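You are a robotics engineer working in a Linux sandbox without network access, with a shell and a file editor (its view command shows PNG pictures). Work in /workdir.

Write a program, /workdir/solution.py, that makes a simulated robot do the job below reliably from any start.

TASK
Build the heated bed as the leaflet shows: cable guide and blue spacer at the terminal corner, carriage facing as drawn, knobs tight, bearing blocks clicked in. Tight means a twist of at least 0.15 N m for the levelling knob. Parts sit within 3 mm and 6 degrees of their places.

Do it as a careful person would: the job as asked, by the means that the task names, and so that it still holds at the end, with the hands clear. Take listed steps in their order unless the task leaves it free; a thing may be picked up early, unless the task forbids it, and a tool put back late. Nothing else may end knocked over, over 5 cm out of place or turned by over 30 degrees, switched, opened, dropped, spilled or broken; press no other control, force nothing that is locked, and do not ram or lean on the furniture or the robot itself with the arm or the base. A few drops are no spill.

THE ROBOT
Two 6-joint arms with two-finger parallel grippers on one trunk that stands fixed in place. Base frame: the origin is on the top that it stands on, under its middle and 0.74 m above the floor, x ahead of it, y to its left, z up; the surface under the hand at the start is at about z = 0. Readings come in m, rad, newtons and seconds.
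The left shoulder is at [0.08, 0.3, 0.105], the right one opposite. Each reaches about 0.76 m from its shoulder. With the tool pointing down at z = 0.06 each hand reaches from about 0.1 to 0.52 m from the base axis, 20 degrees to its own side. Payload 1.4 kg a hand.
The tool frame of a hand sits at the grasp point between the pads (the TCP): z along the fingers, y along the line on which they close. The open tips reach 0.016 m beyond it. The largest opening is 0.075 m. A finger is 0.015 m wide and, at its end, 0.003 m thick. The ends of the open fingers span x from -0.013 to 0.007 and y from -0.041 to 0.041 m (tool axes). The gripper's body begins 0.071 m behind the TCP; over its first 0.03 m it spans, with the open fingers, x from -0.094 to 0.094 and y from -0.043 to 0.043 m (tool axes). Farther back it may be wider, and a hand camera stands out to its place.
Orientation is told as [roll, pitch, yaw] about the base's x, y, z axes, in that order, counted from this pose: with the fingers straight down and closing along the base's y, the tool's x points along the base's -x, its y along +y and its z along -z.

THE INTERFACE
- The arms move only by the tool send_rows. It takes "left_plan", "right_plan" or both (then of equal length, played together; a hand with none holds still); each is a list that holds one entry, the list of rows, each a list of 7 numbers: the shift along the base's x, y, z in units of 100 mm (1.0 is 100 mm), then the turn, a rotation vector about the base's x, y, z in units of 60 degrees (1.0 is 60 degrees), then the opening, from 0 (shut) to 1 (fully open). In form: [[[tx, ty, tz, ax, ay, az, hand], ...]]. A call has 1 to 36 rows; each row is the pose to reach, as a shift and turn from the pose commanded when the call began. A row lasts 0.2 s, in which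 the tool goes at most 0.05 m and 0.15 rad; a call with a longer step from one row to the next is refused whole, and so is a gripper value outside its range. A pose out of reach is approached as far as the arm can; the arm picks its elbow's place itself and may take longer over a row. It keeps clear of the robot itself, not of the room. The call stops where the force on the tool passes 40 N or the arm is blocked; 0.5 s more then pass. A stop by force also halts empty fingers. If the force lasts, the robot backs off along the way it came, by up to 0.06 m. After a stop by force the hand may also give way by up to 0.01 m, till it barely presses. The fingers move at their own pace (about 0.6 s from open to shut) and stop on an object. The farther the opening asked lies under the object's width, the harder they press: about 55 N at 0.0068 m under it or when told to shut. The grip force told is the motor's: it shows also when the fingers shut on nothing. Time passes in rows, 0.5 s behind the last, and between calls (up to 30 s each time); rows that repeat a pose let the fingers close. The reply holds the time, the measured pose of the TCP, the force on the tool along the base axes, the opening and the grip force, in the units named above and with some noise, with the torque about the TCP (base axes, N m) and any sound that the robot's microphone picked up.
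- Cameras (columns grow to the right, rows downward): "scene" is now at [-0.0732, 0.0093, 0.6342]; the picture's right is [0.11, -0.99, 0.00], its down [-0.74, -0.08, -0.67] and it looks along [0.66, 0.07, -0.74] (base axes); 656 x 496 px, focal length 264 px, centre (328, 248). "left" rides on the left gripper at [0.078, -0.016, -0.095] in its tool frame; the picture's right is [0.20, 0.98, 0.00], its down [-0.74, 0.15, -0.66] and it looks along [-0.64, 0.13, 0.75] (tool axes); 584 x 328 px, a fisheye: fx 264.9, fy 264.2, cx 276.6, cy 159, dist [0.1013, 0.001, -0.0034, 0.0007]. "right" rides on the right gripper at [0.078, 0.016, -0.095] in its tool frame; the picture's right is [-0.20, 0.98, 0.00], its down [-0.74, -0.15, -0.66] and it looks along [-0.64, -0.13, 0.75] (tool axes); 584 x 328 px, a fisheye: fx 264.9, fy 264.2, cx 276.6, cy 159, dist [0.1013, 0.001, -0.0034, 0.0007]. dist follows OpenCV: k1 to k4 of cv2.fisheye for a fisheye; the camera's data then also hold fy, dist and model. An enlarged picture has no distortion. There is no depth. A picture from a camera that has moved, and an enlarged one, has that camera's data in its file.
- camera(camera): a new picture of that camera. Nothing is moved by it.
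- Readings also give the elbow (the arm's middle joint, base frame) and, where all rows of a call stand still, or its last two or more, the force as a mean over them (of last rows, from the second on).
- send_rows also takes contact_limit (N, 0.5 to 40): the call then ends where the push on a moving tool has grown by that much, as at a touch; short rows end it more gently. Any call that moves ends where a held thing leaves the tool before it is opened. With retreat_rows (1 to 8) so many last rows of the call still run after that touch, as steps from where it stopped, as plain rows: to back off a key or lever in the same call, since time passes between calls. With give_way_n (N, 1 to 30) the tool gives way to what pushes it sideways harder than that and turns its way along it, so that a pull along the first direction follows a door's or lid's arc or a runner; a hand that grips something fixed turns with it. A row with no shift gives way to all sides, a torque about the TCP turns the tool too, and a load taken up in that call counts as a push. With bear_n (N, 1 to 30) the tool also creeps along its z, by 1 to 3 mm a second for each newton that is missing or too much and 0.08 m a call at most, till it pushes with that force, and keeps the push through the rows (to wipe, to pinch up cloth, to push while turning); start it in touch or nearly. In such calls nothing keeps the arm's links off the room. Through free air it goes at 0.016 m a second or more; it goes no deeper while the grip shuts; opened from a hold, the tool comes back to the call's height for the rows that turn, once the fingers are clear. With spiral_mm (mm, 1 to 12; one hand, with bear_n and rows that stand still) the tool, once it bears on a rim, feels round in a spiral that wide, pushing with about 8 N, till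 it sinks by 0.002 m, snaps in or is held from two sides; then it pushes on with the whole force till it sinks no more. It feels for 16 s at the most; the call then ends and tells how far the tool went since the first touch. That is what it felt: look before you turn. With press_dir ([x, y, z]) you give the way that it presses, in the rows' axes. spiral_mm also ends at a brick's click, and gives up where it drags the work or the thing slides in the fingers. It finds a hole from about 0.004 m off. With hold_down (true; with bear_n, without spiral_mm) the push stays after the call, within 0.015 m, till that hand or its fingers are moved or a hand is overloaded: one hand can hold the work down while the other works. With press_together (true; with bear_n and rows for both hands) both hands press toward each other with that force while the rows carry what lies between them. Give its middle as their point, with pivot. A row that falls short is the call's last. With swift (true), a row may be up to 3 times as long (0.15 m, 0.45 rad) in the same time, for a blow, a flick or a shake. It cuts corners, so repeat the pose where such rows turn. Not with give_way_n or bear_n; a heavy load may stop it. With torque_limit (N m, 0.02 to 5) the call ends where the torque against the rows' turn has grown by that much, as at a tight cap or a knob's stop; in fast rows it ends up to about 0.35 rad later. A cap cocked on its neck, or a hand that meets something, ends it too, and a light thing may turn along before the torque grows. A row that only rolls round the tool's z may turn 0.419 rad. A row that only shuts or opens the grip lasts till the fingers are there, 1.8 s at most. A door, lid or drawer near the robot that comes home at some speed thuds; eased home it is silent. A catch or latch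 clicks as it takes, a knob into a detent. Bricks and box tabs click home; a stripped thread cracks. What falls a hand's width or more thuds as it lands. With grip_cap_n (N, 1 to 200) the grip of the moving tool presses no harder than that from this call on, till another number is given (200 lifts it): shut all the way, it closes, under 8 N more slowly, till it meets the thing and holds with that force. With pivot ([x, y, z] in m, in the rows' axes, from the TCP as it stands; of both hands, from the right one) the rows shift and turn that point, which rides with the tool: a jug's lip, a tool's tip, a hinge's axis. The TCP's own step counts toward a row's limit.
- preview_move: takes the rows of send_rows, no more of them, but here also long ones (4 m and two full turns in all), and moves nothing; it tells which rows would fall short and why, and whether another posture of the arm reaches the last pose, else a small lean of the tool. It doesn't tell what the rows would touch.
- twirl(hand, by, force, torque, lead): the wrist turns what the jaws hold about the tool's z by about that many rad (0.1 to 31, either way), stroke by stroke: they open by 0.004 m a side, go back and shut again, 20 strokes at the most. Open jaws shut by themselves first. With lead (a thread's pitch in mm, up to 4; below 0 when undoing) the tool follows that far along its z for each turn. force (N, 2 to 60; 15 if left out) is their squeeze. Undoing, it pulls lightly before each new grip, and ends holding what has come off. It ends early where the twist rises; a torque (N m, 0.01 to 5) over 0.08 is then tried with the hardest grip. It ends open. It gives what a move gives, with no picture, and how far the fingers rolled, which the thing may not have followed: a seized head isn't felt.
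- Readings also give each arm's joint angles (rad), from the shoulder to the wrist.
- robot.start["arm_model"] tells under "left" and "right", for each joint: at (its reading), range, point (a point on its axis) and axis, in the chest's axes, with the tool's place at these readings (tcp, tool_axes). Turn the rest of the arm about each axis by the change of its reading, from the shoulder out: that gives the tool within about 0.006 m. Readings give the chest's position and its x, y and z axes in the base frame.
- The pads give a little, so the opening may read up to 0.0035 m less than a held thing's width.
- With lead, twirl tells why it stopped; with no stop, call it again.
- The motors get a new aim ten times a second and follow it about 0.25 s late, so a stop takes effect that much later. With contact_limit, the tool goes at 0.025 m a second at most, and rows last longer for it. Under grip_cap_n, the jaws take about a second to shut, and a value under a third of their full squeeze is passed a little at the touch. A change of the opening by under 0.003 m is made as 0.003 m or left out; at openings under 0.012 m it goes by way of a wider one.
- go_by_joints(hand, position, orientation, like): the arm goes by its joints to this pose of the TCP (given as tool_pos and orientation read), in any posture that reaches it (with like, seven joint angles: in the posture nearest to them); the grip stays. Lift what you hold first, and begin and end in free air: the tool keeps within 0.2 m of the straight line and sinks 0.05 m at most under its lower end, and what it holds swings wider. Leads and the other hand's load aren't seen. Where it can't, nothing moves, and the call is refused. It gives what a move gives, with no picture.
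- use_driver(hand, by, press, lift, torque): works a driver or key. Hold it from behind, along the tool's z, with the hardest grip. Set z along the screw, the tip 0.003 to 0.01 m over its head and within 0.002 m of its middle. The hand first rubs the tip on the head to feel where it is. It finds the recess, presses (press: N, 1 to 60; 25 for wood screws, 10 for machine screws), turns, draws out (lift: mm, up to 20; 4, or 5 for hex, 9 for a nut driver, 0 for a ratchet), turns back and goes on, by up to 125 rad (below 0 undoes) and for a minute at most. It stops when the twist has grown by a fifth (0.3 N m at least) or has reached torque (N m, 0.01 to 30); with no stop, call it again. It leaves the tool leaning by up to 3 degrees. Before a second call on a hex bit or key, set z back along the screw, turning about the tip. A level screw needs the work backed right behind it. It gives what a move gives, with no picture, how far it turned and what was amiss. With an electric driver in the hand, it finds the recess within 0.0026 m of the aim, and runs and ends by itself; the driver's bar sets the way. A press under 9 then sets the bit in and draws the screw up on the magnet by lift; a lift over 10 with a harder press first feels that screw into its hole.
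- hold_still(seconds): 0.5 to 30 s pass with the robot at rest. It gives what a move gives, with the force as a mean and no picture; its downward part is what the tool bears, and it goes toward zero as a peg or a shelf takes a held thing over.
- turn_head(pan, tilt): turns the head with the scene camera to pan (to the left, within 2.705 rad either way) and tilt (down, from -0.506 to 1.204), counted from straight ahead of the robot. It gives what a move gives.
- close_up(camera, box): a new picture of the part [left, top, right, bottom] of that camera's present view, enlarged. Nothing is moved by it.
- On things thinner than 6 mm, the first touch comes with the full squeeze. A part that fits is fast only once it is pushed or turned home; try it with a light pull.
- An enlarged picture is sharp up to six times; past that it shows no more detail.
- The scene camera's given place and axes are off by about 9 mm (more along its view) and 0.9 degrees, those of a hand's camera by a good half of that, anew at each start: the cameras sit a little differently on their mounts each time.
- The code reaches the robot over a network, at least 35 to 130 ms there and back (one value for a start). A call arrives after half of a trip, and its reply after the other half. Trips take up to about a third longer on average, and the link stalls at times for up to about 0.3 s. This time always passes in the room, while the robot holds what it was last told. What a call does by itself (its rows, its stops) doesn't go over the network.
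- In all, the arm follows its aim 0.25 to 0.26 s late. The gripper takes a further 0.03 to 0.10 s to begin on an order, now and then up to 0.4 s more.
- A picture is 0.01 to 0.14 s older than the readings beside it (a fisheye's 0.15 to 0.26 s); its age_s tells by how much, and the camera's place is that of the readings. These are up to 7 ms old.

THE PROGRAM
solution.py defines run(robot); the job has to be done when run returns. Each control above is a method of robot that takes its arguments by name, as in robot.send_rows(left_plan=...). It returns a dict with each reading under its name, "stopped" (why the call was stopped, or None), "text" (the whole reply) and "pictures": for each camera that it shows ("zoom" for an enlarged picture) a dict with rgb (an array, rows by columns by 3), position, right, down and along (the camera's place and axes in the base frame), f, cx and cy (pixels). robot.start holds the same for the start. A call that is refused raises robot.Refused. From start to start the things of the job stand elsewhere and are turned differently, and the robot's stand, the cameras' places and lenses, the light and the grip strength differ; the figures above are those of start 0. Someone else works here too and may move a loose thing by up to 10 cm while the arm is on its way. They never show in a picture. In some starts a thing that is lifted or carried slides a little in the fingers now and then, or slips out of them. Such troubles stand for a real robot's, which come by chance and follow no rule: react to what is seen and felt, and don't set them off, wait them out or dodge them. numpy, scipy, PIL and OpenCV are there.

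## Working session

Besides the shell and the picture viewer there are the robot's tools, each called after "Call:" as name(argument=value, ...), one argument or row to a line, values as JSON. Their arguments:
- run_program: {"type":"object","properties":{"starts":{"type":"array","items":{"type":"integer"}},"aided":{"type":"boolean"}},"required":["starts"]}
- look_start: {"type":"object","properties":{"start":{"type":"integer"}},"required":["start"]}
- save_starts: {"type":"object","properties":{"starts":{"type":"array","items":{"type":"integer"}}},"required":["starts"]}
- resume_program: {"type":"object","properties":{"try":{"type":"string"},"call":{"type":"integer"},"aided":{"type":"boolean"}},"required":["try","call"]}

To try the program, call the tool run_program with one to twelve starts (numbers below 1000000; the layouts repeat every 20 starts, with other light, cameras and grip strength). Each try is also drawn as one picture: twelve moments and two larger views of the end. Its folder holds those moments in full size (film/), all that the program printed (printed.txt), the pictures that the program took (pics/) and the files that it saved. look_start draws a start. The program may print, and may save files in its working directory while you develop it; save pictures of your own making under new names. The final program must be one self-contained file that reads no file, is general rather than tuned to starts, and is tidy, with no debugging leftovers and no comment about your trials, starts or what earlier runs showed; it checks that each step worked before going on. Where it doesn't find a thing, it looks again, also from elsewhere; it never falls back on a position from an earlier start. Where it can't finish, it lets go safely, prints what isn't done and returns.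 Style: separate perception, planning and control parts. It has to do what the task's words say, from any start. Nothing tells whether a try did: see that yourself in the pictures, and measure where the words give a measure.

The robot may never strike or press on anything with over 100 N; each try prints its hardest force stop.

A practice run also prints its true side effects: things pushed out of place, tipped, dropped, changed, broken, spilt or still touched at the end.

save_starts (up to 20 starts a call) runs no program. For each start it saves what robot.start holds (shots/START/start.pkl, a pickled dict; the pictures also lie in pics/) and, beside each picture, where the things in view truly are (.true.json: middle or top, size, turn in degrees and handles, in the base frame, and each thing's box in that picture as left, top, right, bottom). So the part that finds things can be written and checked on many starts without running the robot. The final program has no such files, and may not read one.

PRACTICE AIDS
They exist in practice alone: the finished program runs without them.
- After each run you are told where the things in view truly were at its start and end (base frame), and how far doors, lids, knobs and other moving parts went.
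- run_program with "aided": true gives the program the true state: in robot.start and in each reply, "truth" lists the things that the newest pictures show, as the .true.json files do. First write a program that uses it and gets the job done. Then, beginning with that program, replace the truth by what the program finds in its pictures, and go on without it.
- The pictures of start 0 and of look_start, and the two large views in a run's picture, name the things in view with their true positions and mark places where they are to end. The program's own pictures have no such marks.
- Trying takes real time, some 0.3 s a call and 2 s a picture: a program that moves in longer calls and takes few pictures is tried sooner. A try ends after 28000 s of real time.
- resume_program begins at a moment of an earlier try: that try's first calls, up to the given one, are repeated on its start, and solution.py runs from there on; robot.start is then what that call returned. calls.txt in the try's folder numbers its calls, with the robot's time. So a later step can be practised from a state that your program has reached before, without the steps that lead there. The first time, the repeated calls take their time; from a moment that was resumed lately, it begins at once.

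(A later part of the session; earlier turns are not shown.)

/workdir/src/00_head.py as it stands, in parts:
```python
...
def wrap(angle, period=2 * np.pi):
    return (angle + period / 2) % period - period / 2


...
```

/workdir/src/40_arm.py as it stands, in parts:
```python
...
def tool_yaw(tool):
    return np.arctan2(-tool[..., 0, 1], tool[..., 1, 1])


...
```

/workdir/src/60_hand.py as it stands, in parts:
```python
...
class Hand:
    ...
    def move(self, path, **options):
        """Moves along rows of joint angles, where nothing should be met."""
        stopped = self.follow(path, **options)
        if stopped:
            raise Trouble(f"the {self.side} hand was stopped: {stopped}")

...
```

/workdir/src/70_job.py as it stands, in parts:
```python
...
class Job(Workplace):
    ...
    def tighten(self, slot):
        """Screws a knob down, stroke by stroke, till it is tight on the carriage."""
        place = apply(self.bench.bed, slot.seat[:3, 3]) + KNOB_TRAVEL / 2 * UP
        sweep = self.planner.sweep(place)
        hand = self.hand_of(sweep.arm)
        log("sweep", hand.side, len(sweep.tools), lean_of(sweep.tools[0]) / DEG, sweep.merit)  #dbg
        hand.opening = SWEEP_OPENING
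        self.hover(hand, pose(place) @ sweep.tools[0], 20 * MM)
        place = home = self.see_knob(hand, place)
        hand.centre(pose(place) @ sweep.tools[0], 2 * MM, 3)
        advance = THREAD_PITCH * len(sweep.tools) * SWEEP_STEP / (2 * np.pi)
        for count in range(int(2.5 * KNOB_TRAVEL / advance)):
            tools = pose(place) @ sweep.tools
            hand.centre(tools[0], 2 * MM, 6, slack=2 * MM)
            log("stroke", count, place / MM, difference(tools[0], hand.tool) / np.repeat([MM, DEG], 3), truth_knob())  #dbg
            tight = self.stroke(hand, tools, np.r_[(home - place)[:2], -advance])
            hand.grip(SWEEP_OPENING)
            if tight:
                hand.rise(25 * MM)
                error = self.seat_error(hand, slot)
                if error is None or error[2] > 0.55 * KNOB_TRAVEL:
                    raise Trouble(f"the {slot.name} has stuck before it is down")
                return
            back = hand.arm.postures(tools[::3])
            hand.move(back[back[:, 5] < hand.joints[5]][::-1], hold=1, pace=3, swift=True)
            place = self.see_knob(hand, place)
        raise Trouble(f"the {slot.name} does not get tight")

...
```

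```bash
cd /workdir && cat src/20_fit.py src/30_find.py src/35_bench.py
```

```text
# ----------------------------------------------------------------------------
# Perception
# ----------------------------------------------------------------------------

Fit = namedtuple("Fit", "pose support count spread")
TABLE_TINT = np.array([1.0, 0.90, 0.71])


def camera_pose(data):
    u, _, v = np.linalg.svd(np.c_[data["right"], data["down"], data["along"]])
    return pose(data["position"], rotation=u @ v)


def white_balance(table_pixels):
    """Channel gains that give the table top its usual tint."""
    pixels = table_pixels.reshape(-1, 3).astype(float)
    pixels = pixels[(pixels[:, 0] > 1.04 * pixels[:, 2]) & (pixels[:, 0] < 2.1 * pixels[:, 2])
                    & (pixels[:, 1] > 70)]
    if len(pixels) < 50:
        return np.ones(3)
    gains = TABLE_TINT / np.median(pixels / pixels[:, 1:2], axis=0)
    return gains / gains[1]


class Picture:
    """An undistorted, white-balanced picture with the camera's pose as it was read."""

    def __init__(self, data, gains):
        self.rgb = (data["rgb"] * gains).astype(np.float32)
        self.f = data["f"]
        self.middle = np.array([data["cx"], data["cy"]]) - 0.5
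        self.size = np.array(self.rgb.shape[1::-1])
        self.read_pose = camera_pose(data)

    def pixels(self, points):
        """Where points of the camera's frame appear."""
        return self.f * points[..., :2] / np.maximum(points[..., 2:], MM) + self.middle

    def shows(self, points, border=4):
        pixels = self.pixels(points)
        return (points[..., 2] > 0.02) & ((pixels >= border) & (pixels < self.size - border)).all(-1)

    def colours(self, pixels):
        grid = pixels.astype(np.float32)
        return cv2.remap(self.rgb, grid[..., 0], grid[..., 1], cv2.INTER_LINEAR, borderMode=cv2.BORDER_REPLICATE)

    def ground_point(self, camera, pixel, height):
        """Where a pixel's sight line comes down to the given height."""
        ray = camera[:3, :3] @ np.r_[(pixel - self.middle) / self.f, 1]
        return camera[:3, 3] + ray * (height - camera[2, 3]) / min(ray[2], -1e-6)

    def window(self, middle, span):
        """The part of the picture around a pixel."""
        part = copy(self)
        part.corner = np.maximum(middle.astype(int) - span, 0)
        part.area = np.s_[part.corner[1]:int(middle[1]) + span, part.corner[0]:int(middle[0]) + span]
        part.rgb, part.middle = self.rgb[part.area], self.middle - part.corner
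        return part

    def cover(self, solids):
        """The mask of the pixels that solids of the camera's frame cover."""
        mask = np.zeros(self.rgb.shape[:2], np.uint8)
        for solid in solids:
            if solid.corners[:, 2].max() > 0.01:
                outline = cv2.convexHull(np.clip(self.pixels(solid.corners), -3e4, 3e4).astype(np.float32))
                outline -= 0.6 * unit(outline - outline.mean(0))
                cv2.fillConvexPoly(mask, (outline * 16).round().astype(np.int32), 1, cv2.LINE_8, 4)
        return mask


def find_edges(picture, pixels, normals, reach, test):
    """Searches along each normal for the colour step that passes the test.

    Returns the offsets in pixels and whether such a step was found.
    """
    depth = 3 if reach < 9 else 6
    steps = np.arange(-reach - depth, reach + depth + 1.0)
    line = pixels[:, None] + steps[None, :, None] * normals[:, None]
    aside = normals[:, None, ::-1] * [1, -1]
    profile = sum(picture.colours(line + k * aside) for k in (-1, 0, 1)) / 3

    def mean(shifts):
        return sum(profile[:, depth + k:depth + k + 2 * reach + 1] for k in shifts) / len(shifts)

    inner, outer = mean(range(-depth, -1)), mean(range(2, depth + 1))
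    passed = test(inner, outer)
    contrast = np.maximum(((mean([1]) - mean([-1])) * unit(outer - inner)).sum(-1), 0)
    offsets = steps[depth:-depth]
    best = np.argmax(passed * np.sqrt(contrast) * np.exp(-0.5 * (offsets / reach) ** 2), axis=1)
    rows = np.arange(len(best))
    window = profile[rows[:, None], best[:, None] + depth + np.arange(-3, 4)]
    rise = np.maximum(np.diff(np.einsum("nkc,nc->nk", window, (outer - inner)[rows, best])), 0)
    weight = np.maximum(rise - 0.3 * rise.max(1, keepdims=True), 0)
    fine = weight @ np.arange(-2.5, 3) / (weight.sum(1) + 1e-9)
    return offsets[best] + fine, (passed[rows, best] > 0.35) & (contrast[rows, best] > 3)


def match_edges(picture, guess, outline, blockers, reach):
    """Pairs the visible edge samples of a model with edges in the picture.

    Each row holds the model's point, the pixel found, the edge's normal and a
    weight, which is nought where nothing was found.
    """
    back = invert(guess)
    eye, blockers = back[:3, 3], placed(blockers, back)
    rows = [np.zeros((0, 8))]
    for edges, test, weight in outline(eye, picture.f, reach):
        edges = unhidden(edges[picture.shows(apply(guess, edges[:, :3]))], blockers, eye, MM)
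        if not len(edges):
            continue
        pixels = picture.pixels(apply(guess, edges[:, :3]))
        along, out = (picture.pixels(apply(guess, edges[:, :3] + 0.1 * MM * unit(edges[:, k:k + 3]))) - pixels
                      for k in (3, 6))
        normals = unit(along[:, ::-1] * [1, -1])
        normals *= np.where((normals * out).sum(1) < 0, -1, 1)[:, None]
        offsets, found = find_edges(picture, pixels, normals, reach, test)
        rows.append(np.c_[edges[:, :3], pixels + offsets[:, None] * normals, normals, weight * found])
    return np.vstack(rows)


def fit_pose(pictures, guess, outline, blockers, leeway, reaches):
    """Fits a model's pose in the camera's frame to pictures taken from one place.

    leeway holds the standard deviations of the guess along and about the
    model's axes; reaches are the search ranges of the rounds, in pixels.
    """
    current = guess
    stiffness = np.diag(1 / np.square(leeway))
    for reach in reaches:
        matches = [match_edges(picture, current, outline, blockers, reach) for picture in pictures]
        focal = np.concatenate([np.full(len(m), p.f) for m, p in zip(matches, pictures)])
        sights = np.vstack([(m[:, 3:5] - p.middle) / p.f for m, p in zip(matches, pictures)])
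        matches = np.vstack(matches)
        points, normals, weights = matches[:, :3], matches[:, 5:7], matches[:, 7]
        if np.count_nonzero(weights) < 12:
            return Fit(guess, 0.0, 0, np.diag(np.square(leeway)))
        scale = max(0.6, reach / 3)
        # Neighbouring samples err alike, so together they count as some hundred independent ones.
        share = min(1.0, 150 / weights.sum()) / (0.6 * scale) ** 2
        for width in (3 * scale, 2 * scale, scale, scale):
            seen = apply(current, points)
            flat = seen[:, :2] / seen[:, 2:]
            errors = focal * ((flat - sights) * normals).sum(1)
            pull = (focal / seen[:, 2])[:, None] * np.c_[normals, -(normals * flat).sum(1)] @ current[:3, :3]
            jacobian = np.c_[pull, np.cross(points, pull)]
            trust = share * weights / (1 + (errors / width) ** 2) ** 2
            normal = jacobian.T @ (jacobian * trust[:, None]) + stiffness
            gradient = jacobian.T @ (trust * errors) + stiffness @ motion_vector(invert(guess) @ current)
            current = current @ motion(-np.linalg.solve(normal, gradient))
    good = (weights > 0) & (abs(errors) < np.maximum(1.2, 0.3 * MM * focal / seen[:, 2]))
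    return Fit(current, good.mean(), int(good.sum()), np.linalg.inv(normal))


def fisheye_box(lens, points):
    """The square part of a hand camera's picture that holds the points of its frame."""
    aside = np.linalg.norm(points[:, :2], axis=1) + 1e-9
    angle = np.arctan2(aside, points[:, 2])
    bent = angle * (1 + sum(k * angle ** (2 * n + 2) for n, k in enumerate(lens["dist"])))
    pixels = points[:, :2] * (bent / aside)[:, None] * [lens["f"], lens["fy"]] + [lens["cx"], lens["cy"]]
    half = np.clip(np.ptp(pixels, axis=0).max() / 2 + 12, 45, 160)
    middle = np.clip((pixels.min(0) + pixels.max(0)) / 2, half, np.array([584, 328]) - half)
    return [int(round(value)) for value in np.r_[middle - half, middle + half]]


Sighting = namedtuple("Sighting", "shape pose overlap")
BENCH_ZONE = np.array([[-0.06, -0.68], [0.74, 0.64]])
CELL = 4 * MM
BLACK, PALE, TABLE = range(3)


def on_bench(points):
    return ((points[..., :2] > BENCH_ZONE[0]) & (points[..., :2] < BENCH_ZONE[1])).all(-1)


def bench_grid():
    x, y = np.meshgrid(*(np.arange(low, high, CELL) for low, high in BENCH_ZONE.T), indexing="ij")
    return np.stack([x, y, np.full_like(x, 2 * MM)], -1)


def surface_map(picture, camera, blockers):
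    """The bench from above: for each cell, whether it is black, pale or bare table (1), not so (-1) or unseen (0)."""
    points = apply(invert(camera), bench_grid())
    pixels = np.clip(picture.pixels(points), 0, picture.size - 1)
    columns, rows = np.moveaxis(pixels.astype(int), -1, 0)
    seen = picture.shows(points) & (picture.cover(blockers)[rows, columns] == 0) & (points[..., 2] < picture.f * 0.004)
    rgb = picture.colours(pixels)
    warm = ramp(warmth(rgb), 0.12, 0.2)
    bare = rgb.mean(-1)[seen & (warm > 0.5)]
    black = ramp(rgb.mean(-1) / (np.median(bare) if len(bare) else 170), 0.42, 0.3)
    classes = np.stack([black, (1 - black) * (1 - warm), (1 - black) * warm])
    return ((2 * classes - 1) * seen).astype(np.float32)


def bed_plan(x, y):
    side = np.maximum(abs(x), abs(y))
    return [(side > 0.068) & (side < 0.106), 0.5 * (side < 0.058), (side > 0.114) & (side < 0.135)]


def carriage_plan(x, y):
    gap = np.min([solid.distance(np.stack([x, y, np.full_like(x, MM)], -1)) for solid in CARRIAGE.plate], axis=0)
    return [0 * x, 0 * x, ((gap > 4 * MM) & (gap < 20 * MM)) * 0.6 - (gap < 0)]


def leaflet_plan(x, y):
    sheet = (abs(y) < 0.2) & (x > 0) & (x < 0.03)
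    around = ((abs(y) < 0.25) & (x < 0) & (x > -0.03)) | ((abs(abs(y) - 0.245) < 0.025) & (abs(x) < 0.03))
    return [0 * x, sheet, around]


def match_plan(surfaces, plan, radius, yaws):
    """The pose at which a plan view fits the surface map best, and the share of it that does."""
    steps = np.arange(-int(radius / CELL), int(radius / CELL) + 1) * CELL
    x, y = np.meshgrid(steps, steps, indexing="ij")
    best = (-np.inf, None)
    for yaw in yaws:
        kernels = np.array(plan(x * np.cos(yaw) + y * np.sin(yaw), y * np.cos(yaw) - x * np.sin(yaw)), np.float32)
        scores = sum(cv2.filter2D(surface, -1, kernel, borderType=cv2.BORDER_CONSTANT)
                     for surface, kernel in zip(surfaces, kernels) if kernel.any()) / abs(kernels).sum()
        if scores.max() > best[0]:
            cell = np.unravel_index(scores.argmax(), scores.shape)
            best = (scores.max(), pose([*(BENCH_ZONE[0] + CELL * np.array(cell)), 0], yaw))
    return best[1], best[0]


def terminal_shown(picture, bed):
    """How red the picture is where a bed of the camera's frame has its terminal."""
    top = apply(bed, np.array([[(x, y, 12) for x in range(-58, -32, 4) for y in (96, 106)]]) * MM)
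    return (RED(picture.colours(picture.pixels(top))) * picture.shows(top)).mean()


def find_flat(shape, picture, camera, blockers, leeway):
    """Searches a picture for the bed or the carriage; returns its fit in the camera's frame, or None."""
    plan = bed_plan if shape is BED else carriage_plan
    rough, share = match_plan(surface_map(picture, camera, blockers), plan, 0.19, np.arange(0, 90, 5) * DEG)
    if share < 0.15:
        return None
    reach = int(np.clip(12 * MM * picture.f / np.linalg.norm(rough[:3, 3] - camera[:3, 3]), 9, 40))
    reaches = (reach, reach, max(6, reach // 2), 5, 3, 3)
    fits = [fit_pose([picture], invert(camera) @ rough @ pose(yaw=quarter * 90 * DEG), shape.outline, blockers,
                     leeway, reaches) for quarter in range(4)]
    merits = np.array([terminal_shown(picture, fit.pose) if shape is BED else fit.support for fit in fits])
    second, best = np.argsort(merits)[-2:]
    clear = merits[best] - merits[second] > (0.3 if shape is BED else 0.06)
    return fits[best] if clear and fits[best].support > 0.55 and fits[best].count > 60 else None


def find_leaflet(surfaces):
    """The middle of the leaflet's lower edge, with x pointing behind it, or None."""
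    place, share = match_plan(surfaces, leaflet_plan, 0.28, np.arange(-40, 41, 2) * DEG)
    return place if share > 0.4 else None


def match_blob(picture, camera, shape, blob, unknown, stances):
    """Of the stances, shifted sideways, the one whose silhouette overlaps a blob of pixels best."""
    rows, columns = np.nonzero(blob)
    middle = np.array([columns.mean(), rows.mean()])
    to_camera = invert(camera)
    span = int(1.5 * shape.radius * picture.f / apply(to_camera, picture.ground_point(camera, middle, 0.01))[2]) + 4
    window = picture.window(middle, span)
    blob, known, corner = blob[window.area], ~unknown[window.area], window.corner
    best = Sighting(shape, None, 0.0)
    for stance in stances:
        centre, aim = apply(stance, shape.centre), middle.copy()
        for _ in range(3):
            place = pose(picture.ground_point(camera, aim, centre[2]) - centre) @ stance
            whole = window.cover(placed(shape.fillers + shape.solids, to_camera @ place)) > 0
            rows, columns = np.nonzero(whole & known)
            if len(rows) < 0.45 * whole.sum() or not len(rows):
                break
            overlap = (whole & blob).sum() / ((whole & known) | blob).sum()
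            if overlap > best.overlap:
                best = Sighting(shape, place, overlap)
            aim += middle - corner - [columns.mean(), rows.mean()]
    return best


def upright_stances(shape):
    return [pose(yaw=yaw) for yaw in np.arange(0, shape.period, 15 * DEG)] or [np.eye(4)]


def find_small_parts(picture, camera, blockers, floor_under):
    """Sightings of the small parts.

    floor_under(shape, sight) gives the height of what a part rests on that is
    seen along a sight line (a function of height), or None where none can be.
    """
    unknown = cv2.dilate(picture.cover(blockers), np.ones((5, 5), np.uint8)) > 0
    sightings = []
    for shape in SMALL_SHAPES:
        mask = ((shape.colour(picture.rgb) > 0.5) & ~unknown).astype(np.uint8)
        count, labels, boxes, middles = cv2.connectedComponentsWithStats(mask)
        for label in range(1, count):
            sight = partial(picture.ground_point, camera, middles[label])
            radius = shape.radius * picture.f / np.linalg.norm(sight(shape.centre[2]) - camera[:3, 3])
            if radius < 4 or boxes[label, cv2.CC_STAT_AREA] < 0.3 * radius ** 2:
                continue
            floor = floor_under(shape, sight)
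            if floor is None:
                continue
            blob = np.zeros(mask.shape, np.uint8)
            contours = cv2.findContours((labels == label).astype(np.uint8), cv2.RETR_EXTERNAL, cv2.CHAIN_APPROX_SIMPLE)
            blob = cv2.drawContours(blob, contours[0], -1, 1, cv2.FILLED) > 0
            stances = [raised(stance, floor) for stance in upright_stances(shape)]
            sighting = match_blob(picture, camera, shape, blob, unknown, stances)
            if sighting.overlap > 0.5:
                sightings.append(sighting)
                unknown = unknown | blob
    return sightings


class Part:
    """A loose part and where it was last seen."""

    def __init__(self, shape, place):
        self.shape, self.pose = shape, place


class Slot:
    """The place of a part.  Its seat is in the bed's frame; entry is the height over it at which the part engages."""

    def __init__(self, name, shape, seat, entry):
        self.name, self.shape, self.seat, self.entry = name, shape, seat, entry


def make_slots():
    """The leaflet's steps, each a list of slots that may be filled in any order."""
    def on_stud(name, shape, stud, height):
        return Slot(name, shape, pose(stud + height * UP), STUD_TOP - height)

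    deck = BED_TOP + TALL_SPACER.height
    return [[on_stud("cable guide", GUIDE, STUDS[0], BED_TOP)],
            [on_stud("blue spacer", SHORT_SPACER, STUDS[0], deck - SHORT_SPACER.height)],
            [on_stud(f"orange spacer {k}", TALL_SPACER, STUDS[k], BED_TOP) for k in (1, 2, 3)],
            [on_stud("carriage", CARRIAGE, np.zeros(3), deck)],
            [on_stud(f"knob {k + 1}", KNOB, STUDS[k], deck + 3 * MM) for k in range(4)],
            [Slot(f"bearing block {k + 1}", BLOCK, pose(POCKETS[k] + deck * UP), POCKET_DEPTH) for k in range(3)]]


class Bench:
    """What is known of the things on the table."""

    def __init__(self):
        self.bed = self.leaflet = None
        self.steps, self.loose, self.mounted = make_slots(), [], []

    def parts(self, shape):
        return [part for part in self.loose if part.shape is shape]

    def mounted_solids(self, bed, without=None):
        return [solid for slot in self.mounted if slot is not without
                for solid in placed(slot.shape.rough, bed @ slot.seat)]

    def solids(self, without=None):
        """The rough solids of everything on the table."""
        solids = placed(BED.rough, self.bed) + self.mounted_solids(self.bed)
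        if self.leaflet is not None:
            solids.append(LEAFLET.moved(self.leaflet))
        return solids + [solid for part in self.loose if part is not without
                         for solid in placed(part.shape.rough, part.pose)]

    def out_of_bounds(self, point):
        """Whether a point lies off the bench or is only the place of a drawing on the leaflet."""
        if self.leaflet is not None:
            behind, aside, _ = apply(invert(self.leaflet), point)
            if behind > 0 and abs(aside) < 0.22 + 0.6 * behind:
                return True
        return not on_bench(point)

    def floors(self):
        """The slabs on which a dropped part may come to rest, the highest first."""
        slabs = placed(BED.rough[:2], self.bed)
        for place in ([part.pose for part in self.parts(CARRIAGE)]
                      + [self.bed @ slot.seat for slot in self.mounted if slot.shape is CARRIAGE]):
            slabs += placed(CARRIAGE.rough[:3], place)
        return sorted(slabs, key=lambda slab: -slab.centre[2])

    def floor_under(self, shape, sight):
        """The height on which a part rests that is seen along a sight line, or None if no loose one can be there."""
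        for slot in self.mounted:
            centre = apply(self.bed @ slot.seat, shape.centre)
            if slot.shape is shape and np.linalg.norm(sight(centre[2]) - centre) < shape.radius:
                return None
        for slab in self.floors():
            top = slab.corners[:, 2].max()
            if slab.distance(np.r_[sight(top + shape.centre[2])[:2], slab.centre[2]]) < 0:
                return top
        return None if self.out_of_bounds(sight(shape.centre[2])) else 0.0

    def update(self, picture, camera, blockers):
        """Brings the list of small loose parts up to date with a picture; returns the parts that it shows."""
        to_camera = invert(camera)
        fixed = placed(BED.raised[1:] + self.mounted_solids(np.eye(4)), to_camera @ self.bed)
        blockers = blockers + [solid for solid in fixed if solid.radius < 0.04]
        hidden = picture.cover(blockers) > 0
        shown = []
        for sighting in find_small_parts(picture, camera, blockers, self.floor_under):
            near = [part for part in self.parts(sighting.shape)
                    if part not in shown and ground_gap(part.pose, sighting.pose) < 0.03]
            if not near:
                near = [Part(sighting.shape, sighting.pose)]
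                self.loose += near
            shown.append(min(near, key=lambda part: ground_gap(part.pose, sighting.pose)))
            shown[-1].pose = sighting.pose
        for part in [part for part in self.loose if part not in shown and part.shape.colour]:
            hull = part.shape.hull.moved(to_camera @ part.pose)
            area = picture.cover([hull]) > 0
            if picture.shows(hull.corners).all() and area.sum() > 80 and hidden[area].mean() < 0.3:
                if part.shape.colour(picture.rgb[area]).mean() < 0.1:
                    self.loose.remove(part)
        return shown
```

```bash
cd /workdir && cat src/40_arm.py dev/build.py dev/dbg.py dev/x16.py dev/lg.sh; ls runs | tail -15; ls dev
```

```text
# ----------------------------------------------------------------------------
# Planning
# ----------------------------------------------------------------------------

JOINTS = [0, 1, 3, 4, 5, 6]
FINGERS_DOWN = np.diag([-1.0, 1.0, -1.0])
JOINT_MARGIN = 0.07
LEAST_ELBOW_BEND = 0.45


def tool_pose(position, yaw, tilt):
    """The fingers point down and lean by tilt toward the heading yaw; they close across it."""
    return pose(position, yaw) @ turned([0, -tilt, 0]) @ pose(rotation=FINGERS_DOWN)


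def tool_yaw(tool):
    return np.arctan2(-tool[..., 0, 1], tool[..., 1, 1])


class Arm:
    """The kinematics of one arm, as it reads and as it truly is.

    The true tool is the read one with an offset on each joint and on the arm's
    base; the camera has an offset on its mount.  All are found by calibrate.
    """

    SPREADS = np.repeat([0.05, 5 * MM, 0.007, 20 * MM, 0.01], [6, 3, 3, 3, 3])

    def __init__(self, model, chest, mount):
        self.home, self.limits = np.array(model["at"])[JOINTS], np.array(model["range"])[JOINTS]
        self.points = np.array(model["point"])[JOINTS] + chest
        self.axes = unit(np.array(model["axis"])[JOINTS])
        self.tool = pose(np.array(model["tcp"]) + chest, rotation=np.array(model["tool_axes"]).T)
        self.tool[:3, :3] = Rotation.from_matrix(self.tool[:3, :3]).as_matrix()
        self.foot = self.points[0] * [1, 1, 0]
        self.read_mount = mount
        self.set_errors(np.zeros(18))

    def set_errors(self, errors):
        self.errors = errors
        self.offsets, self.base = errors[:6], motion(errors[12:])
        self.mount = self.read_mount @ motion(errors[6:12])

    def links(self, joints):
        """How each link has moved from its home, for rows of joint angles."""
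        moves, current = [], np.eye(4)
        for point, axis, angle in zip(self.points, self.axes, np.moveaxis(joints - self.home, -1, 0)):
            cross = np.cross(np.eye(3), axis)
            angle = np.asarray(angle)[..., None, None]
            turn = np.eye(3) + np.sin(angle) * cross + (1 - np.cos(angle)) * (cross @ cross)
            step = np.zeros(turn.shape[:-2] + (4, 4))
            step[..., :3, :3], step[..., :3, 3], step[..., 3, 3] = turn, point - turn @ point, 1
            current = current @ step
            moves.append(current)
        return np.stack(moves, -3)

    def read_tool(self, joints):
        return self.links(joints)[..., -1, :, :] @ self.tool

    def true_tool(self, joints):
        return self.base @ self.read_tool(joints + self.offsets)

    def skeleton(self, joints):
        """The points on the joints' axes, from the base out."""
        moves = self.base @ self.links(joints + self.offsets)
        return np.einsum("...kij,kj->...ki", moves[..., :3, :3], self.points) + moves[..., :3, 3]

    def solve(self, tools, seed=None):
        """The readings that bring the true tool to each pose, and how far they stay inside their ranges."""
        goals = invert(self.base) @ np.reshape(tools, (-1, 4, 4))
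        if seed is None:
            joints = np.tile(self.home, (len(goals), 1))
            away = goals[:, :3, 3] - self.foot
            joints[:, 0] = np.arctan2(away[:, 1], away[:, 0])
            joints[:, 5] = wrap(joints[:, 0] - tool_yaw(goals))
        else:
            joints = np.broadcast_to(seed + self.offsets, (len(goals), 6)).copy()
        for _ in range(25):
            moves = self.links(joints)
            tool = moves[:, -1] @ self.tool
            miss = np.c_[goals[:, :3, 3] - tool[:, :3, 3], 0.2 * rotation_vector(goals @ tool.transpose(0, 2, 1))]
            if abs(miss).max() < 1e-6:
                break
            axes = np.einsum("nkij,kj->nki", moves[..., :3, :3], self.axes)
            points = np.einsum("nkij,kj->nki", moves[..., :3, :3], self.points) + moves[..., :3, 3]
            columns = np.concatenate([np.cross(axes, tool[:, None, :3, 3] - points), 0.2 * axes], -1)
            step = np.linalg.solve(columns @ columns.transpose(0, 2, 1) + 1e-5 * np.eye(6), columns @ miss[..., None])
            joints += step[..., 0] / np.maximum(1, abs(step).max(1) / 0.4)
        middles = self.limits.mean(1)
        joints = middles + wrap(joints - self.offsets - middles)
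        room = np.minimum(joints - self.limits[:, 0], self.limits[:, 1] - joints)
        room[:, 2] = np.minimum(room[:, 2], joints[:, 2] - LEAST_ELBOW_BEND)
        return joints, np.where(np.linalg.norm(miss, axis=1) < 0.2 * MM, room.min(1), -1.0)

    def postures(self, tools, seed=None):
        """The readings for poses that have to be in reach."""
        joints, room = self.solve(tools, seed)
        if room.min() < 0:
            raise Trouble("a pose is out of the arm's reach")
        return joints

    def calibrate(self, views):
        """Fits the errors to views, each of joint readings and the camera's true pose."""
        joints, cameras = (np.array(column) for column in zip(*views))

        def misfit(scaled):
            self.set_errors(scaled * self.SPREADS)
            gaps = invert(self.true_tool(joints) @ self.mount) @ cameras
            return np.c_[gaps[:, :3, 3] / (0.7 * MM), rotation_vector(gaps) / (0.2 * DEG)]

        def residuals(scaled):
            values = misfit(scaled).ravel()
            return np.r_[values / (1 + (values / 2) ** 2) ** 0.25, scaled]

        return np.linalg.norm(misfit(least_squares(residuals, self.errors / self.SPREADS).x), axis=1)
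"""build.py [extra.py ...] [ck.pkl]: dev build (with debug, optionally with an embedded checkpoint); build.py final: stripped"""
import sys,glob,re,os,pickle,zlib,base64
import numpy as np
os.chdir('/workdir')
files=sorted(glob.glob('src/*.py'))
if sys.argv[1:]==['final']:
    s=''.join(open(f).read() for f in files)
    s=''.join(l for l in s.splitlines(True) if '#dbg' not in l)
else:
    s=''.join(open(f).read() for f in files+['dev/dbg.py']+[a for a in sys.argv[1:] if a.endswith('.py')])
    ck=[a for a in sys.argv[1:] if a.endswith('.pkl')]
    if ck:
        d=pickle.load(open(ck[0],'rb')); st=pickle.load(open(os.path.dirname(ck[0])+'/ck_start.pkl','rb'))
        st.pop('truth',None)
        for k,p in st['pictures'].items():
            r=np.zeros_like(p['rgb']); 
            if k!='scene': r[:120,150:420]=p['rgb'][:120,150:420]
            p['rgb']=r
        blob=base64.b64encode(zlib.compress(pickle.dumps((st,d)))).decode()
        s+='\nimport base64, zlib\nCK = pickle.loads(zlib.decompress(base64.b64decode("%s")))\n'%blob
        print('resume at call',d['calls'],'of',os.path.dirname(ck[0]))
    else: s+='\nCK = None\n'
compile(s,'solution.py','exec');open('solution.py','w').write(s);print(len(s.splitlines()),'lines')


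import pickle, time, traceback
from PIL import Image
np.set_printoptions(precision=2, suppress=True, linewidth=200)
_LOG = open("log.txt", "a")
_T0 = time.time()
_N = [0, 0]
LAST = [None]


def log(*a):
    print(*[("%.2f" % x if isinstance(x, (float, np.floating)) else x) for x in a], file=_LOG, flush=True)


def pstr(T):
    return "[%.1f %.1f %.1f | %.1f %.1f]" % (*(T[:3, 3] / MM), yaw_of(T) / DEG, lean_of(T) / DEG)


def trace(hand, aims, options):
    r = hand.reply
    T = hand.tool
    log("   .%d t%.1f %s n%d lag%s at%s y%.1f F%s w%.1f/%.0f" % (_N[1], r["time"], hand.side[0], len(aims), ((hand.aim - hand.motors) / DEG).round(1), (T[:3, 3] / MM).round(1), tool_yaw(T) / DEG, hand.force, hand.width / MM, r[hand.side + "_finger_force"]), "Tz%.2f" % r[hand.side + "_ft_torque"][2],
        options or "", (r["stopped"] or "")[:90], [l for l in r["text"].splitlines() if not re.match(r"time|left_|right_|chest|head|stops so|stopped|\w+ joints allow", l)] or "")


def shot(name, pic, *fits):
    im = pic.rgb.clip(0, 255).astype("u1").copy()
    for T, outline, blockers in fits:
        for r in match_edges(pic, T, outline, list(blockers), 3):
            u = pic.pixels(apply(T, r[:3]))
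            cv2.circle(im, tuple(int(v) for v in u.round()), 1, (0, 255, 0) if r[7] > 0 and abs((u - r[3:5]) @ r[5:7]) < 1.2 else (255, 0, 255), -1)
    _N[0] += 1
    Image.fromarray(im).save("d%03d_%s.jpg" % (_N[0], name.replace(" ", "_")), quality=90)
    return "d%03d" % _N[0]


class Counted:
    def __init__(s, robot):
        s._r = robot
        s.start = robot.start
        s.Refused = robot.Refused

    def __getattr__(s, k):
        f = getattr(s._r, k)

        def g(**kw):
            r = f(**kw)
            _N[1] += 1
            LAST[0] = r
            return r
        return g


_SHAPES = {s.name: s for s in (BED, CARRIAGE) + SMALL_SHAPES}
_SAVED = []


def _pack(x, job):
    if isinstance(x, Shape):
        return ("@shape", x.name)
    if isinstance(x, Arm):
        return ("@arm", [h.arm for h in job.hands].index(x))
    if isinstance(x, Part):
        return ("@part", x.shape.name, x.pose)
    if isinstance(x, Slot):
        return ("@slot", x.name)
    if isinstance(x, tuple) and hasattr(x, "_fields"):
        return ("@nt", type(x).__name__, [_pack(v, job) for v in x])
    return x


def _unpack(x, job):
    if isinstance(x, tuple) and x and isinstance(x[0], str):
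        if x[0] == "@shape":
            return _SHAPES[x[1]]
        if x[0] == "@arm":
            return job.hands[x[1]].arm
        if x[0] == "@part":
            return Part(_SHAPES[x[1]], x[2])
        if x[0] == "@slot":
            return slot_named(job, x[1])
        if x[0] == "@nt":
            return globals()[x[1]](*[_unpack(v, job) for v in x[2]])
    return x


def slot_named(job, name):
    return next(s for step in job.bench.steps for s in step if s.name == name)


def checkpoint(job, name):
    """state as plain data, for resume_program"""
    d = dict(calls=_N[1], time=max(h.reply.get("time", 0) for h in job.hands), bed=job.bench.bed, leaflet=job.bench.leaflet, head=(job.head.error, job.head.gains),
             loose=[(p.shape.name, p.pose) for p in job.bench.loose], mounted=[s.name for s in job.bench.mounted],
             hands=[dict(errors=h.arm.errors, aim=h.aim, sag=h.sag, joints=h.joints, opening=h.opening, parked=h.parked, width=h.width, load=_pack(h.load, job)) for h in job.hands])
    if not _SAVED:
        _SAVED.append(1)
        pickle.dump(job.robot.start, open("ck_start.pkl", "wb"))
    pickle.dump(d, open("ck_%s.pkl" % name.replace(" ", "_"), "wb"))
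    log("CHECKPOINT", name, "calls", _N[1], "time", d["time"], "real %.0f" % (time.time() - _T0))


def restore(robot, start, d):
    reply = robot.start
    robot.start = start
    _N[1] = d["calls"]
    job = Job(robot)
    job.bench.bed, job.bench.leaflet = d["bed"], d["leaflet"]
    job.head.error, job.head.gains = d["head"]
    job.bench.loose += [Part(_SHAPES[n], p) for n, p in d["loose"]]
    job.bench.mounted += [slot_named(job, n) for n in d["mounted"]]
    reply = robot.hold_still(seconds=0.5)
    for h, e in zip(job.hands, d["hands"]):
        h.arm.set_errors(e["errors"])
        h.opening, h.parked, h.load, h.joints = e["opening"], e["parked"], _unpack(e.get("load"), job), e["joints"]
        h.note(reply)
        h.aim, h.sag = e["aim"], e["sag"]
    return job


def begin(robot):
    robot = Counted(robot)
    if CK:
        return restore(robot, *CK)
    job = Job(robot)
    job.prepare()
    checkpoint(job, "prepared")
    return job


def truth_knob():
    return [(x["name"][:3], x["centre"], x["yaw"], x["tilt"]) for x in (LAST[0].get("truth") or []) if ("knob" in x["name"] or "heated" in x["name"]) and x["centre"][2] > 0.01]


_FITS = open("fits.pkl", "ab")


def keepfit(tag, hand, shape, guess, pictures, blockers, leeway, reaches):
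    pickle.dump(dict(tag=tag, shape=shape.name, guess=guess, camera=hand.camera, tool=hand.tool, gains=hand.gains, leeway=leeway, reaches=reaches,
                     blockers=[b.corners.astype("f4") for b in blockers], pics=[(p.f, *(p.middle + 0.5), *p.read_pose[:3, 3]) for p in pictures]), _FITS)
    _FITS.flush()


def run(robot):
    job = begin(robot)
    try:
        if CK and "knob 1" in [s.name for s in job.bench.mounted] and len(job.bench.mounted) == 7:
            job.persist(job.tighten, slot_named(job, "knob 1"))
        print("undone", job.build())
        job.clear_way(None)
        checkpoint(job, "end")
    except Exception:
        log(traceback.format_exc())
        print("failed")
#!/bin/bash
# lg.sh run [from-pattern]
cut -c1-${W:-230} runs/$1*/log.txt | sed -e 's/  */ /g' | grep -v '^ parts\|^ tile'
026_start0
027_start0
028_start0
028_start21
028_start42
029_start0
030_start0
031_start0
032_start0
033_start0
034_start0
035_start0
036_start0
037_start0
038_start0
base0.py
bedtex.npy
build.py
cal0.pkl
cal0.py
core0.py
dbg.py
fit0.pkl
fit1.pkl
kin.py
lg.sh
lib.py
mont.py
ortho.py
plot.py
t1.py
t10.py
t11.py
t12.py
t13.py
t14.py
t15.py
t16.py
t17.py
t18.py
t19.py
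t2.py
t20.py
t21.py
t22.py
t23.py
t3.py
t4.py
t5.py
t6.py
t7.py
t8.py
t9.py
x0.py
x1.py
x10.py
x11.py
x12.py
x13.py
x14.py
x15.py
x16.py
x2.py
x3.py
x4.py
x5.py
x6.py
x7.py
x8.py
x9.py
xk.py
```

```bash
cd /workdir && python3 - <<'E'
import re
p='src/70_job.py'; s=open(p).read()
s=s.replace("""            hand.move(back[back[:, 5] < hand.joints[5]][::-1], hold=1, pace=3, swift=True)
""","""            reached = np.argmin(abs(back[:, 5] - hand.joints[5]))
            hand.move(back[max(reached - 1, 0)::-1], hold=1, pace=3, swift=True)
""")
open(p,'w').write(s)
p='src/40_arm.py'; s=open(p).read()
s=s.replace("""            joints[:, 0] = np.arctan2(away[:, 1], away[:, 0])
            joints[:, 5] = wrap(joints[:, 0] - tool_yaw(goals))
""","""            swing, sense = np.arctan2(away[:, 1], away[:, 0]), np.sign(self.axes[0, 2])
            joints[:, 0], joints[:, 5] = sense * swing, sense * wrap(swing - tool_yaw(goals))
""")
open(p,'w').write(s)
E
python3 dev/build.py dev/x16.py runs/030_start0/ck_knob_1.pkl
```

```text
resume at call 398 of runs/030_start0
2179 lines
```

Call:
resume_program(
  try="030_start0",
  call=398,
  aided=true,
)

```text
start 0: the program ran to its end; ended at 1314 s after 837 calls; force stops 1, the hardest at 42 N; side effects: none; picture: runs/039_start0/film.png
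truly, at the start (base frame, m): heated bed middle [0.337, 0.079, 0.017], turned -98.0 degrees; cable guide middle [0.261, -0.076, 0.009], turned -102.0 degrees; short spacer middle [0.184, -0.162, 0.007], turned -26.0 degrees; tall spacer middle [0.236, -0.205, 0.009], turned 34.0 degrees; tall spacer middle [0.212, -0.121, 0.009], turned -67.0 degrees; tall spacer middle [0.301, -0.198, 0.009], turned 10.0 degrees; bed carriage middle [0.301, 0.373, 0.014], turned 91.0 degrees; levelling knob middle [0.306, -0.289, 0.007], turned -72.0 degrees; levelling knob middle [0.456, -0.113, 0.007], turned -100.0 degrees; levelling knob middle [0.389, -0.098, 0.007], turned -151.0 degrees; levelling knob middle [0.384, -0.204, 0.007], turned 29.0 degrees; bearing block middle [0.496, -0.182, 0.013], turned 165.0 degrees; bearing block middle [0.563, -0.173, 0.013], turned 79.0 degrees; bearing block middle [0.61, -0.293, 0.013], turned 43.0 degrees; leaflet middle [0.619, 0.09, 0.133], turned -90.0 degrees
truly, at the end (base frame, m): heated bed middle [0.335, 0.088, 0.017], turned -103.0 degrees; cable guide middle [0.446, 0.15, 0.012], turned -104.0 degrees; short spacer middle [0.437, 0.153, 0.015], turned -46.0 degrees; tall spacer middle [0.4, -0.013, 0.013], turned 45.0 degrees; bed carriage middle [0.336, 0.088, 0.036], turned -103.0 degrees; levelling knob middle [0.4, -0.013, 0.032], turned -32.0 degrees; levelling knob middle [0.271, 0.19, 0.032], turned -58.0 degrees; levelling knob middle [0.437, 0.152, 0.032], turned 176.0 degrees; levelling knob middle [0.234, 0.024, 0.032], turned 0.0 degrees; bearing block middle [0.321, 0.129, 0.039], turned -102.0 degrees; bearing block middle [0.328, 0.053, 0.039], turned 77.0 degrees; bearing block middle [0.367, 0.118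, 0.039], turned 78.0 degrees; filament guide middle [0.235, -0.802, 0.045], turned -90.0 degrees; spool roller middle [0.235, -0.854, 0.02], turned 0.0 degrees; roller rest middle [0.235, -0.86, 0.011], turned -90.0 degrees
trouble: the left hand's move was refused: row 1 steps farther than a row can; nothing moved
trouble: the left hand's move was refused: row 1 steps farther than a row can; nothing moved
trouble: the left hand's move was refused: row 1 steps farther than a row can; nothing moved
trouble: a pose is out of the arm's reach
trouble: the bearing block has moved
trouble: the bearing block is not where it was
trouble: a pose is out of the arm's reach
trouble: the bearing block 3 does not click in
undone []
```

View /workdir/runs/039_start0/film.png

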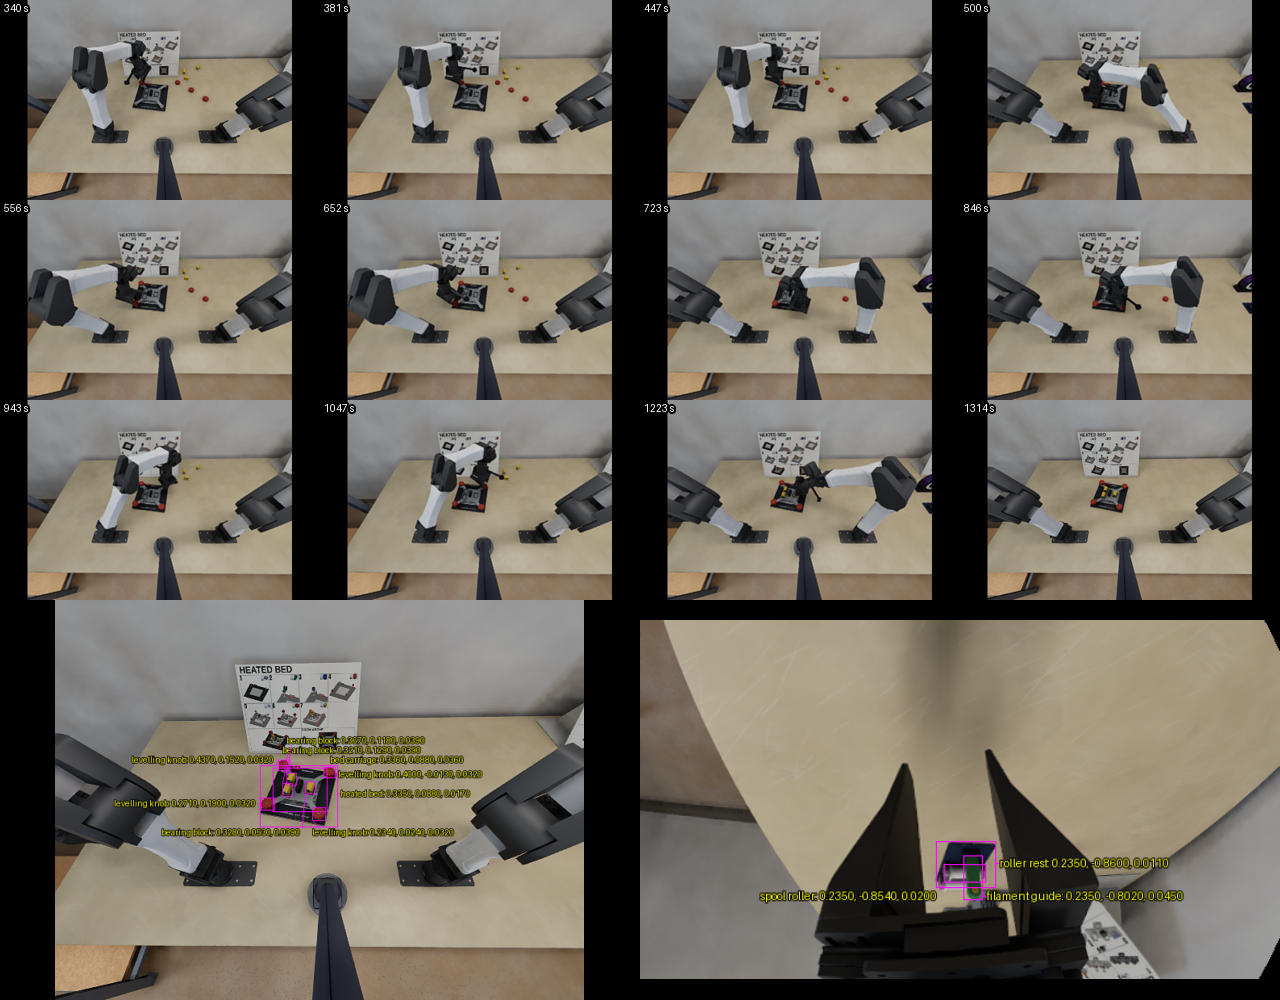

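```bash
cd /workdir; grep -n "TROUBLE\|CHECKPOINT\|^leg\|^sweep\|seat\|pressed\|STALL" runs/039_start0/log.txt | cut -c1-220
```

```text
1:sweep left 29 172.00 3.58
109:  seat knob 1 [-0.09  0.31 -0.33 -1.32  0.17  8.2 ] 0.90
110:leg knob 4 right 0 28.00 [465.8 -137.1 0.0 | 0.0 0.0]  [269.3 156.6 25.0 | 112.3 0.0] 0.50 0.33
126:CHECKPOINT held knob 4 calls 496 time 488.40 real 227
160:  seat knob 4 [-0.52 -0.23  5.15  0.   -0.51 30.06] 0.98
161:sweep left 30 172.00 3.76
253:TROUBLE tighten the left hand's move was refused: row 1 steps farther than a row can; nothing moved
254:CHECKPOINT trouble 592 calls 592 time 639.20 real 463
259:sweep left 30 172.00 3.76
281:  seat knob 4 [-0.11  0.11  0.21 -0.37 -0.72 14.1 ] 0.99
282:CHECKPOINT knob 4 calls 613 time 656.60 real 486
283:leg knob 3 right 0 8.00 [396.4 -227.1 0.0 | 15.0 0.0]  [244.3 -9.4 25.0 | 51.8 0.0] 0.94 0.94
298:CHECKPOINT held knob 3 calls 627 time 673.50 real 500
321:  STALL [-1.49  1.05 -9.33]
339:  STALL [-0.4   0.67 -8.32]
372:  seat knob 3 [ 0.6  -0.55  7.3  -1.93 -1.03 30.55] 0.99
373:sweep right 30 172.00 3.72
492:  seat knob 3 [ 0.48 -0.46  1.48 -1.3  -1.27 12.62] 1.00
493:CHECKPOINT knob 3 calls 782 time 849.80 real 764
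494:leg knob 2 right 0 15.00 [313.0 -314.2 0.0 | 15.0 0.0]  [407.9 -35.1 25.0 | 81.7 0.0] 0.82 0.02
508:CHECKPOINT held knob 2 calls 795 time 861.70 real 776
546:  seat knob 2 [-0.14 -0.    5.2  -0.29 -0.42  0.23] 0.99
547:sweep left 29 172.00 3.44
667:TROUBLE tighten the left hand's move was refused: row 1 steps farther than a row can; nothing moved
668:CHECKPOINT trouble 926 calls 926 time 1026.60 real 979
673:sweep left 29 172.00 3.44
687:TROUBLE tighten the left hand's move was refused: row 1 steps farther than a row can; nothing moved
688:CHECKPOINT trouble 943 calls 943 time 1042.10 real 996
691:TROUBLE in recovery a pose is out of the arm's reach
692:sweep left 29 172.00 3.44
714:  seat knob 2 [-0.1   0.03  0.24 -0.65 -0.46 10.3 ] 0.95
715:CHECKPOINT knob 2 calls 962 time 1055.10 real 1018
716:leg bearing block 2 right 0 22.00 [503.7 -208.5 0.0 | 165.0 0.0]  [326.7 106.0 25.0 | 77.4 0.0] 0.59 -0.14
738:CHECKPOINT held bearing block 2 calls 980 time 1086.00 real 1046
782:  pressed True [ 0.36 -0.82  0.52 -0.25  0.15  0.13]
789:  seat bearing block 2 [ 0.17  0.72  1.4   0.25 -0.27  0.19] 0.99
790:CHECKPOINT bearing block 2 calls 1025 time 1121.30 real 1100
791:leg bearing block 1 right 0 35.00 [615.8 -316.5 -0.0 | 45.0 0.0]  [373.4 95.2 25.0 | 77.4 0.0] -0.15 -0.50
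811:CHECKPOINT held bearing block 1 calls 1040 time 1141.90 real 1118
850:  pressed True [ 1.45 -0.02  4.67 -0.13 -0.14 -0.1 ]
858:  seat bearing block 1 [ 0.25  0.82  0.98  0.26 -0.19  0.32] 0.98
859:CHECKPOINT bearing block 1 calls 1078 time 1171.30 real 1157
860:leg bearing block 3 right 0 42.00 [574.6 -199.2 0.0 | 75.0 0.0]  [335.1 31.3 25.0 | 77.5 0.0] -0.07 -0.68
880:TROUBLE fill the bearing block has moved
881:CHECKPOINT trouble 1097 calls 1097 time 1189.00 real 1175
886:leg bearing block 3 right 0 15.00 [543.6 -233.1 -0.0 | 165.0 0.0]  [335.1 31.3 25.0 | 77.5 0.0] 0.47 0.02
890:TROUBLE fill the bearing block is not where it was
891:CHECKPOINT trouble 1107 calls 1107 time 1200.00 real 1186
894:TROUBLE in recovery a pose is out of the arm's reach
895:leg bearing block 3 right 0 42.00 [572.8 -199.8 -0.0 | 75.0 0.0]  [335.1 31.3 25.0 | 77.5 0.0] -0.07 -0.68
911:CHECKPOINT held bearing block 3 calls 1121 time 1217.10 real 1201
949:  pressed False [-0.62 -3.15 -0.61 -1.89  0.07 -0.33]
951:TROUBLE fill the bearing block 3 does not click in
952:CHECKPOINT trouble 1156 calls 1156 time 1244.10 real 1239
975:leg bearing block 3 right 0 15.00 [487.5 -199.5 -0.0 | 0.0 0.0]  [336.9 32.3 25.0 | 77.5 0.0] 0.82 0.02
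998:CHECKPOINT held bearing block 3 calls 1197 time 1283.80 real 1272
1029:  pressed True [-0.53 -0.47 -0.67 -0.3   0.07 -0.03]
1037:  seat bearing block 3 [ 0.29  0.5   1.41  0.39  0.21 -1.18] 1.00
1038:CHECKPOINT bearing block 3 calls 1231 time 1307.80 real 1307
1040:CHECKPOINT end calls 1232 time 1313.70 real 1310
```

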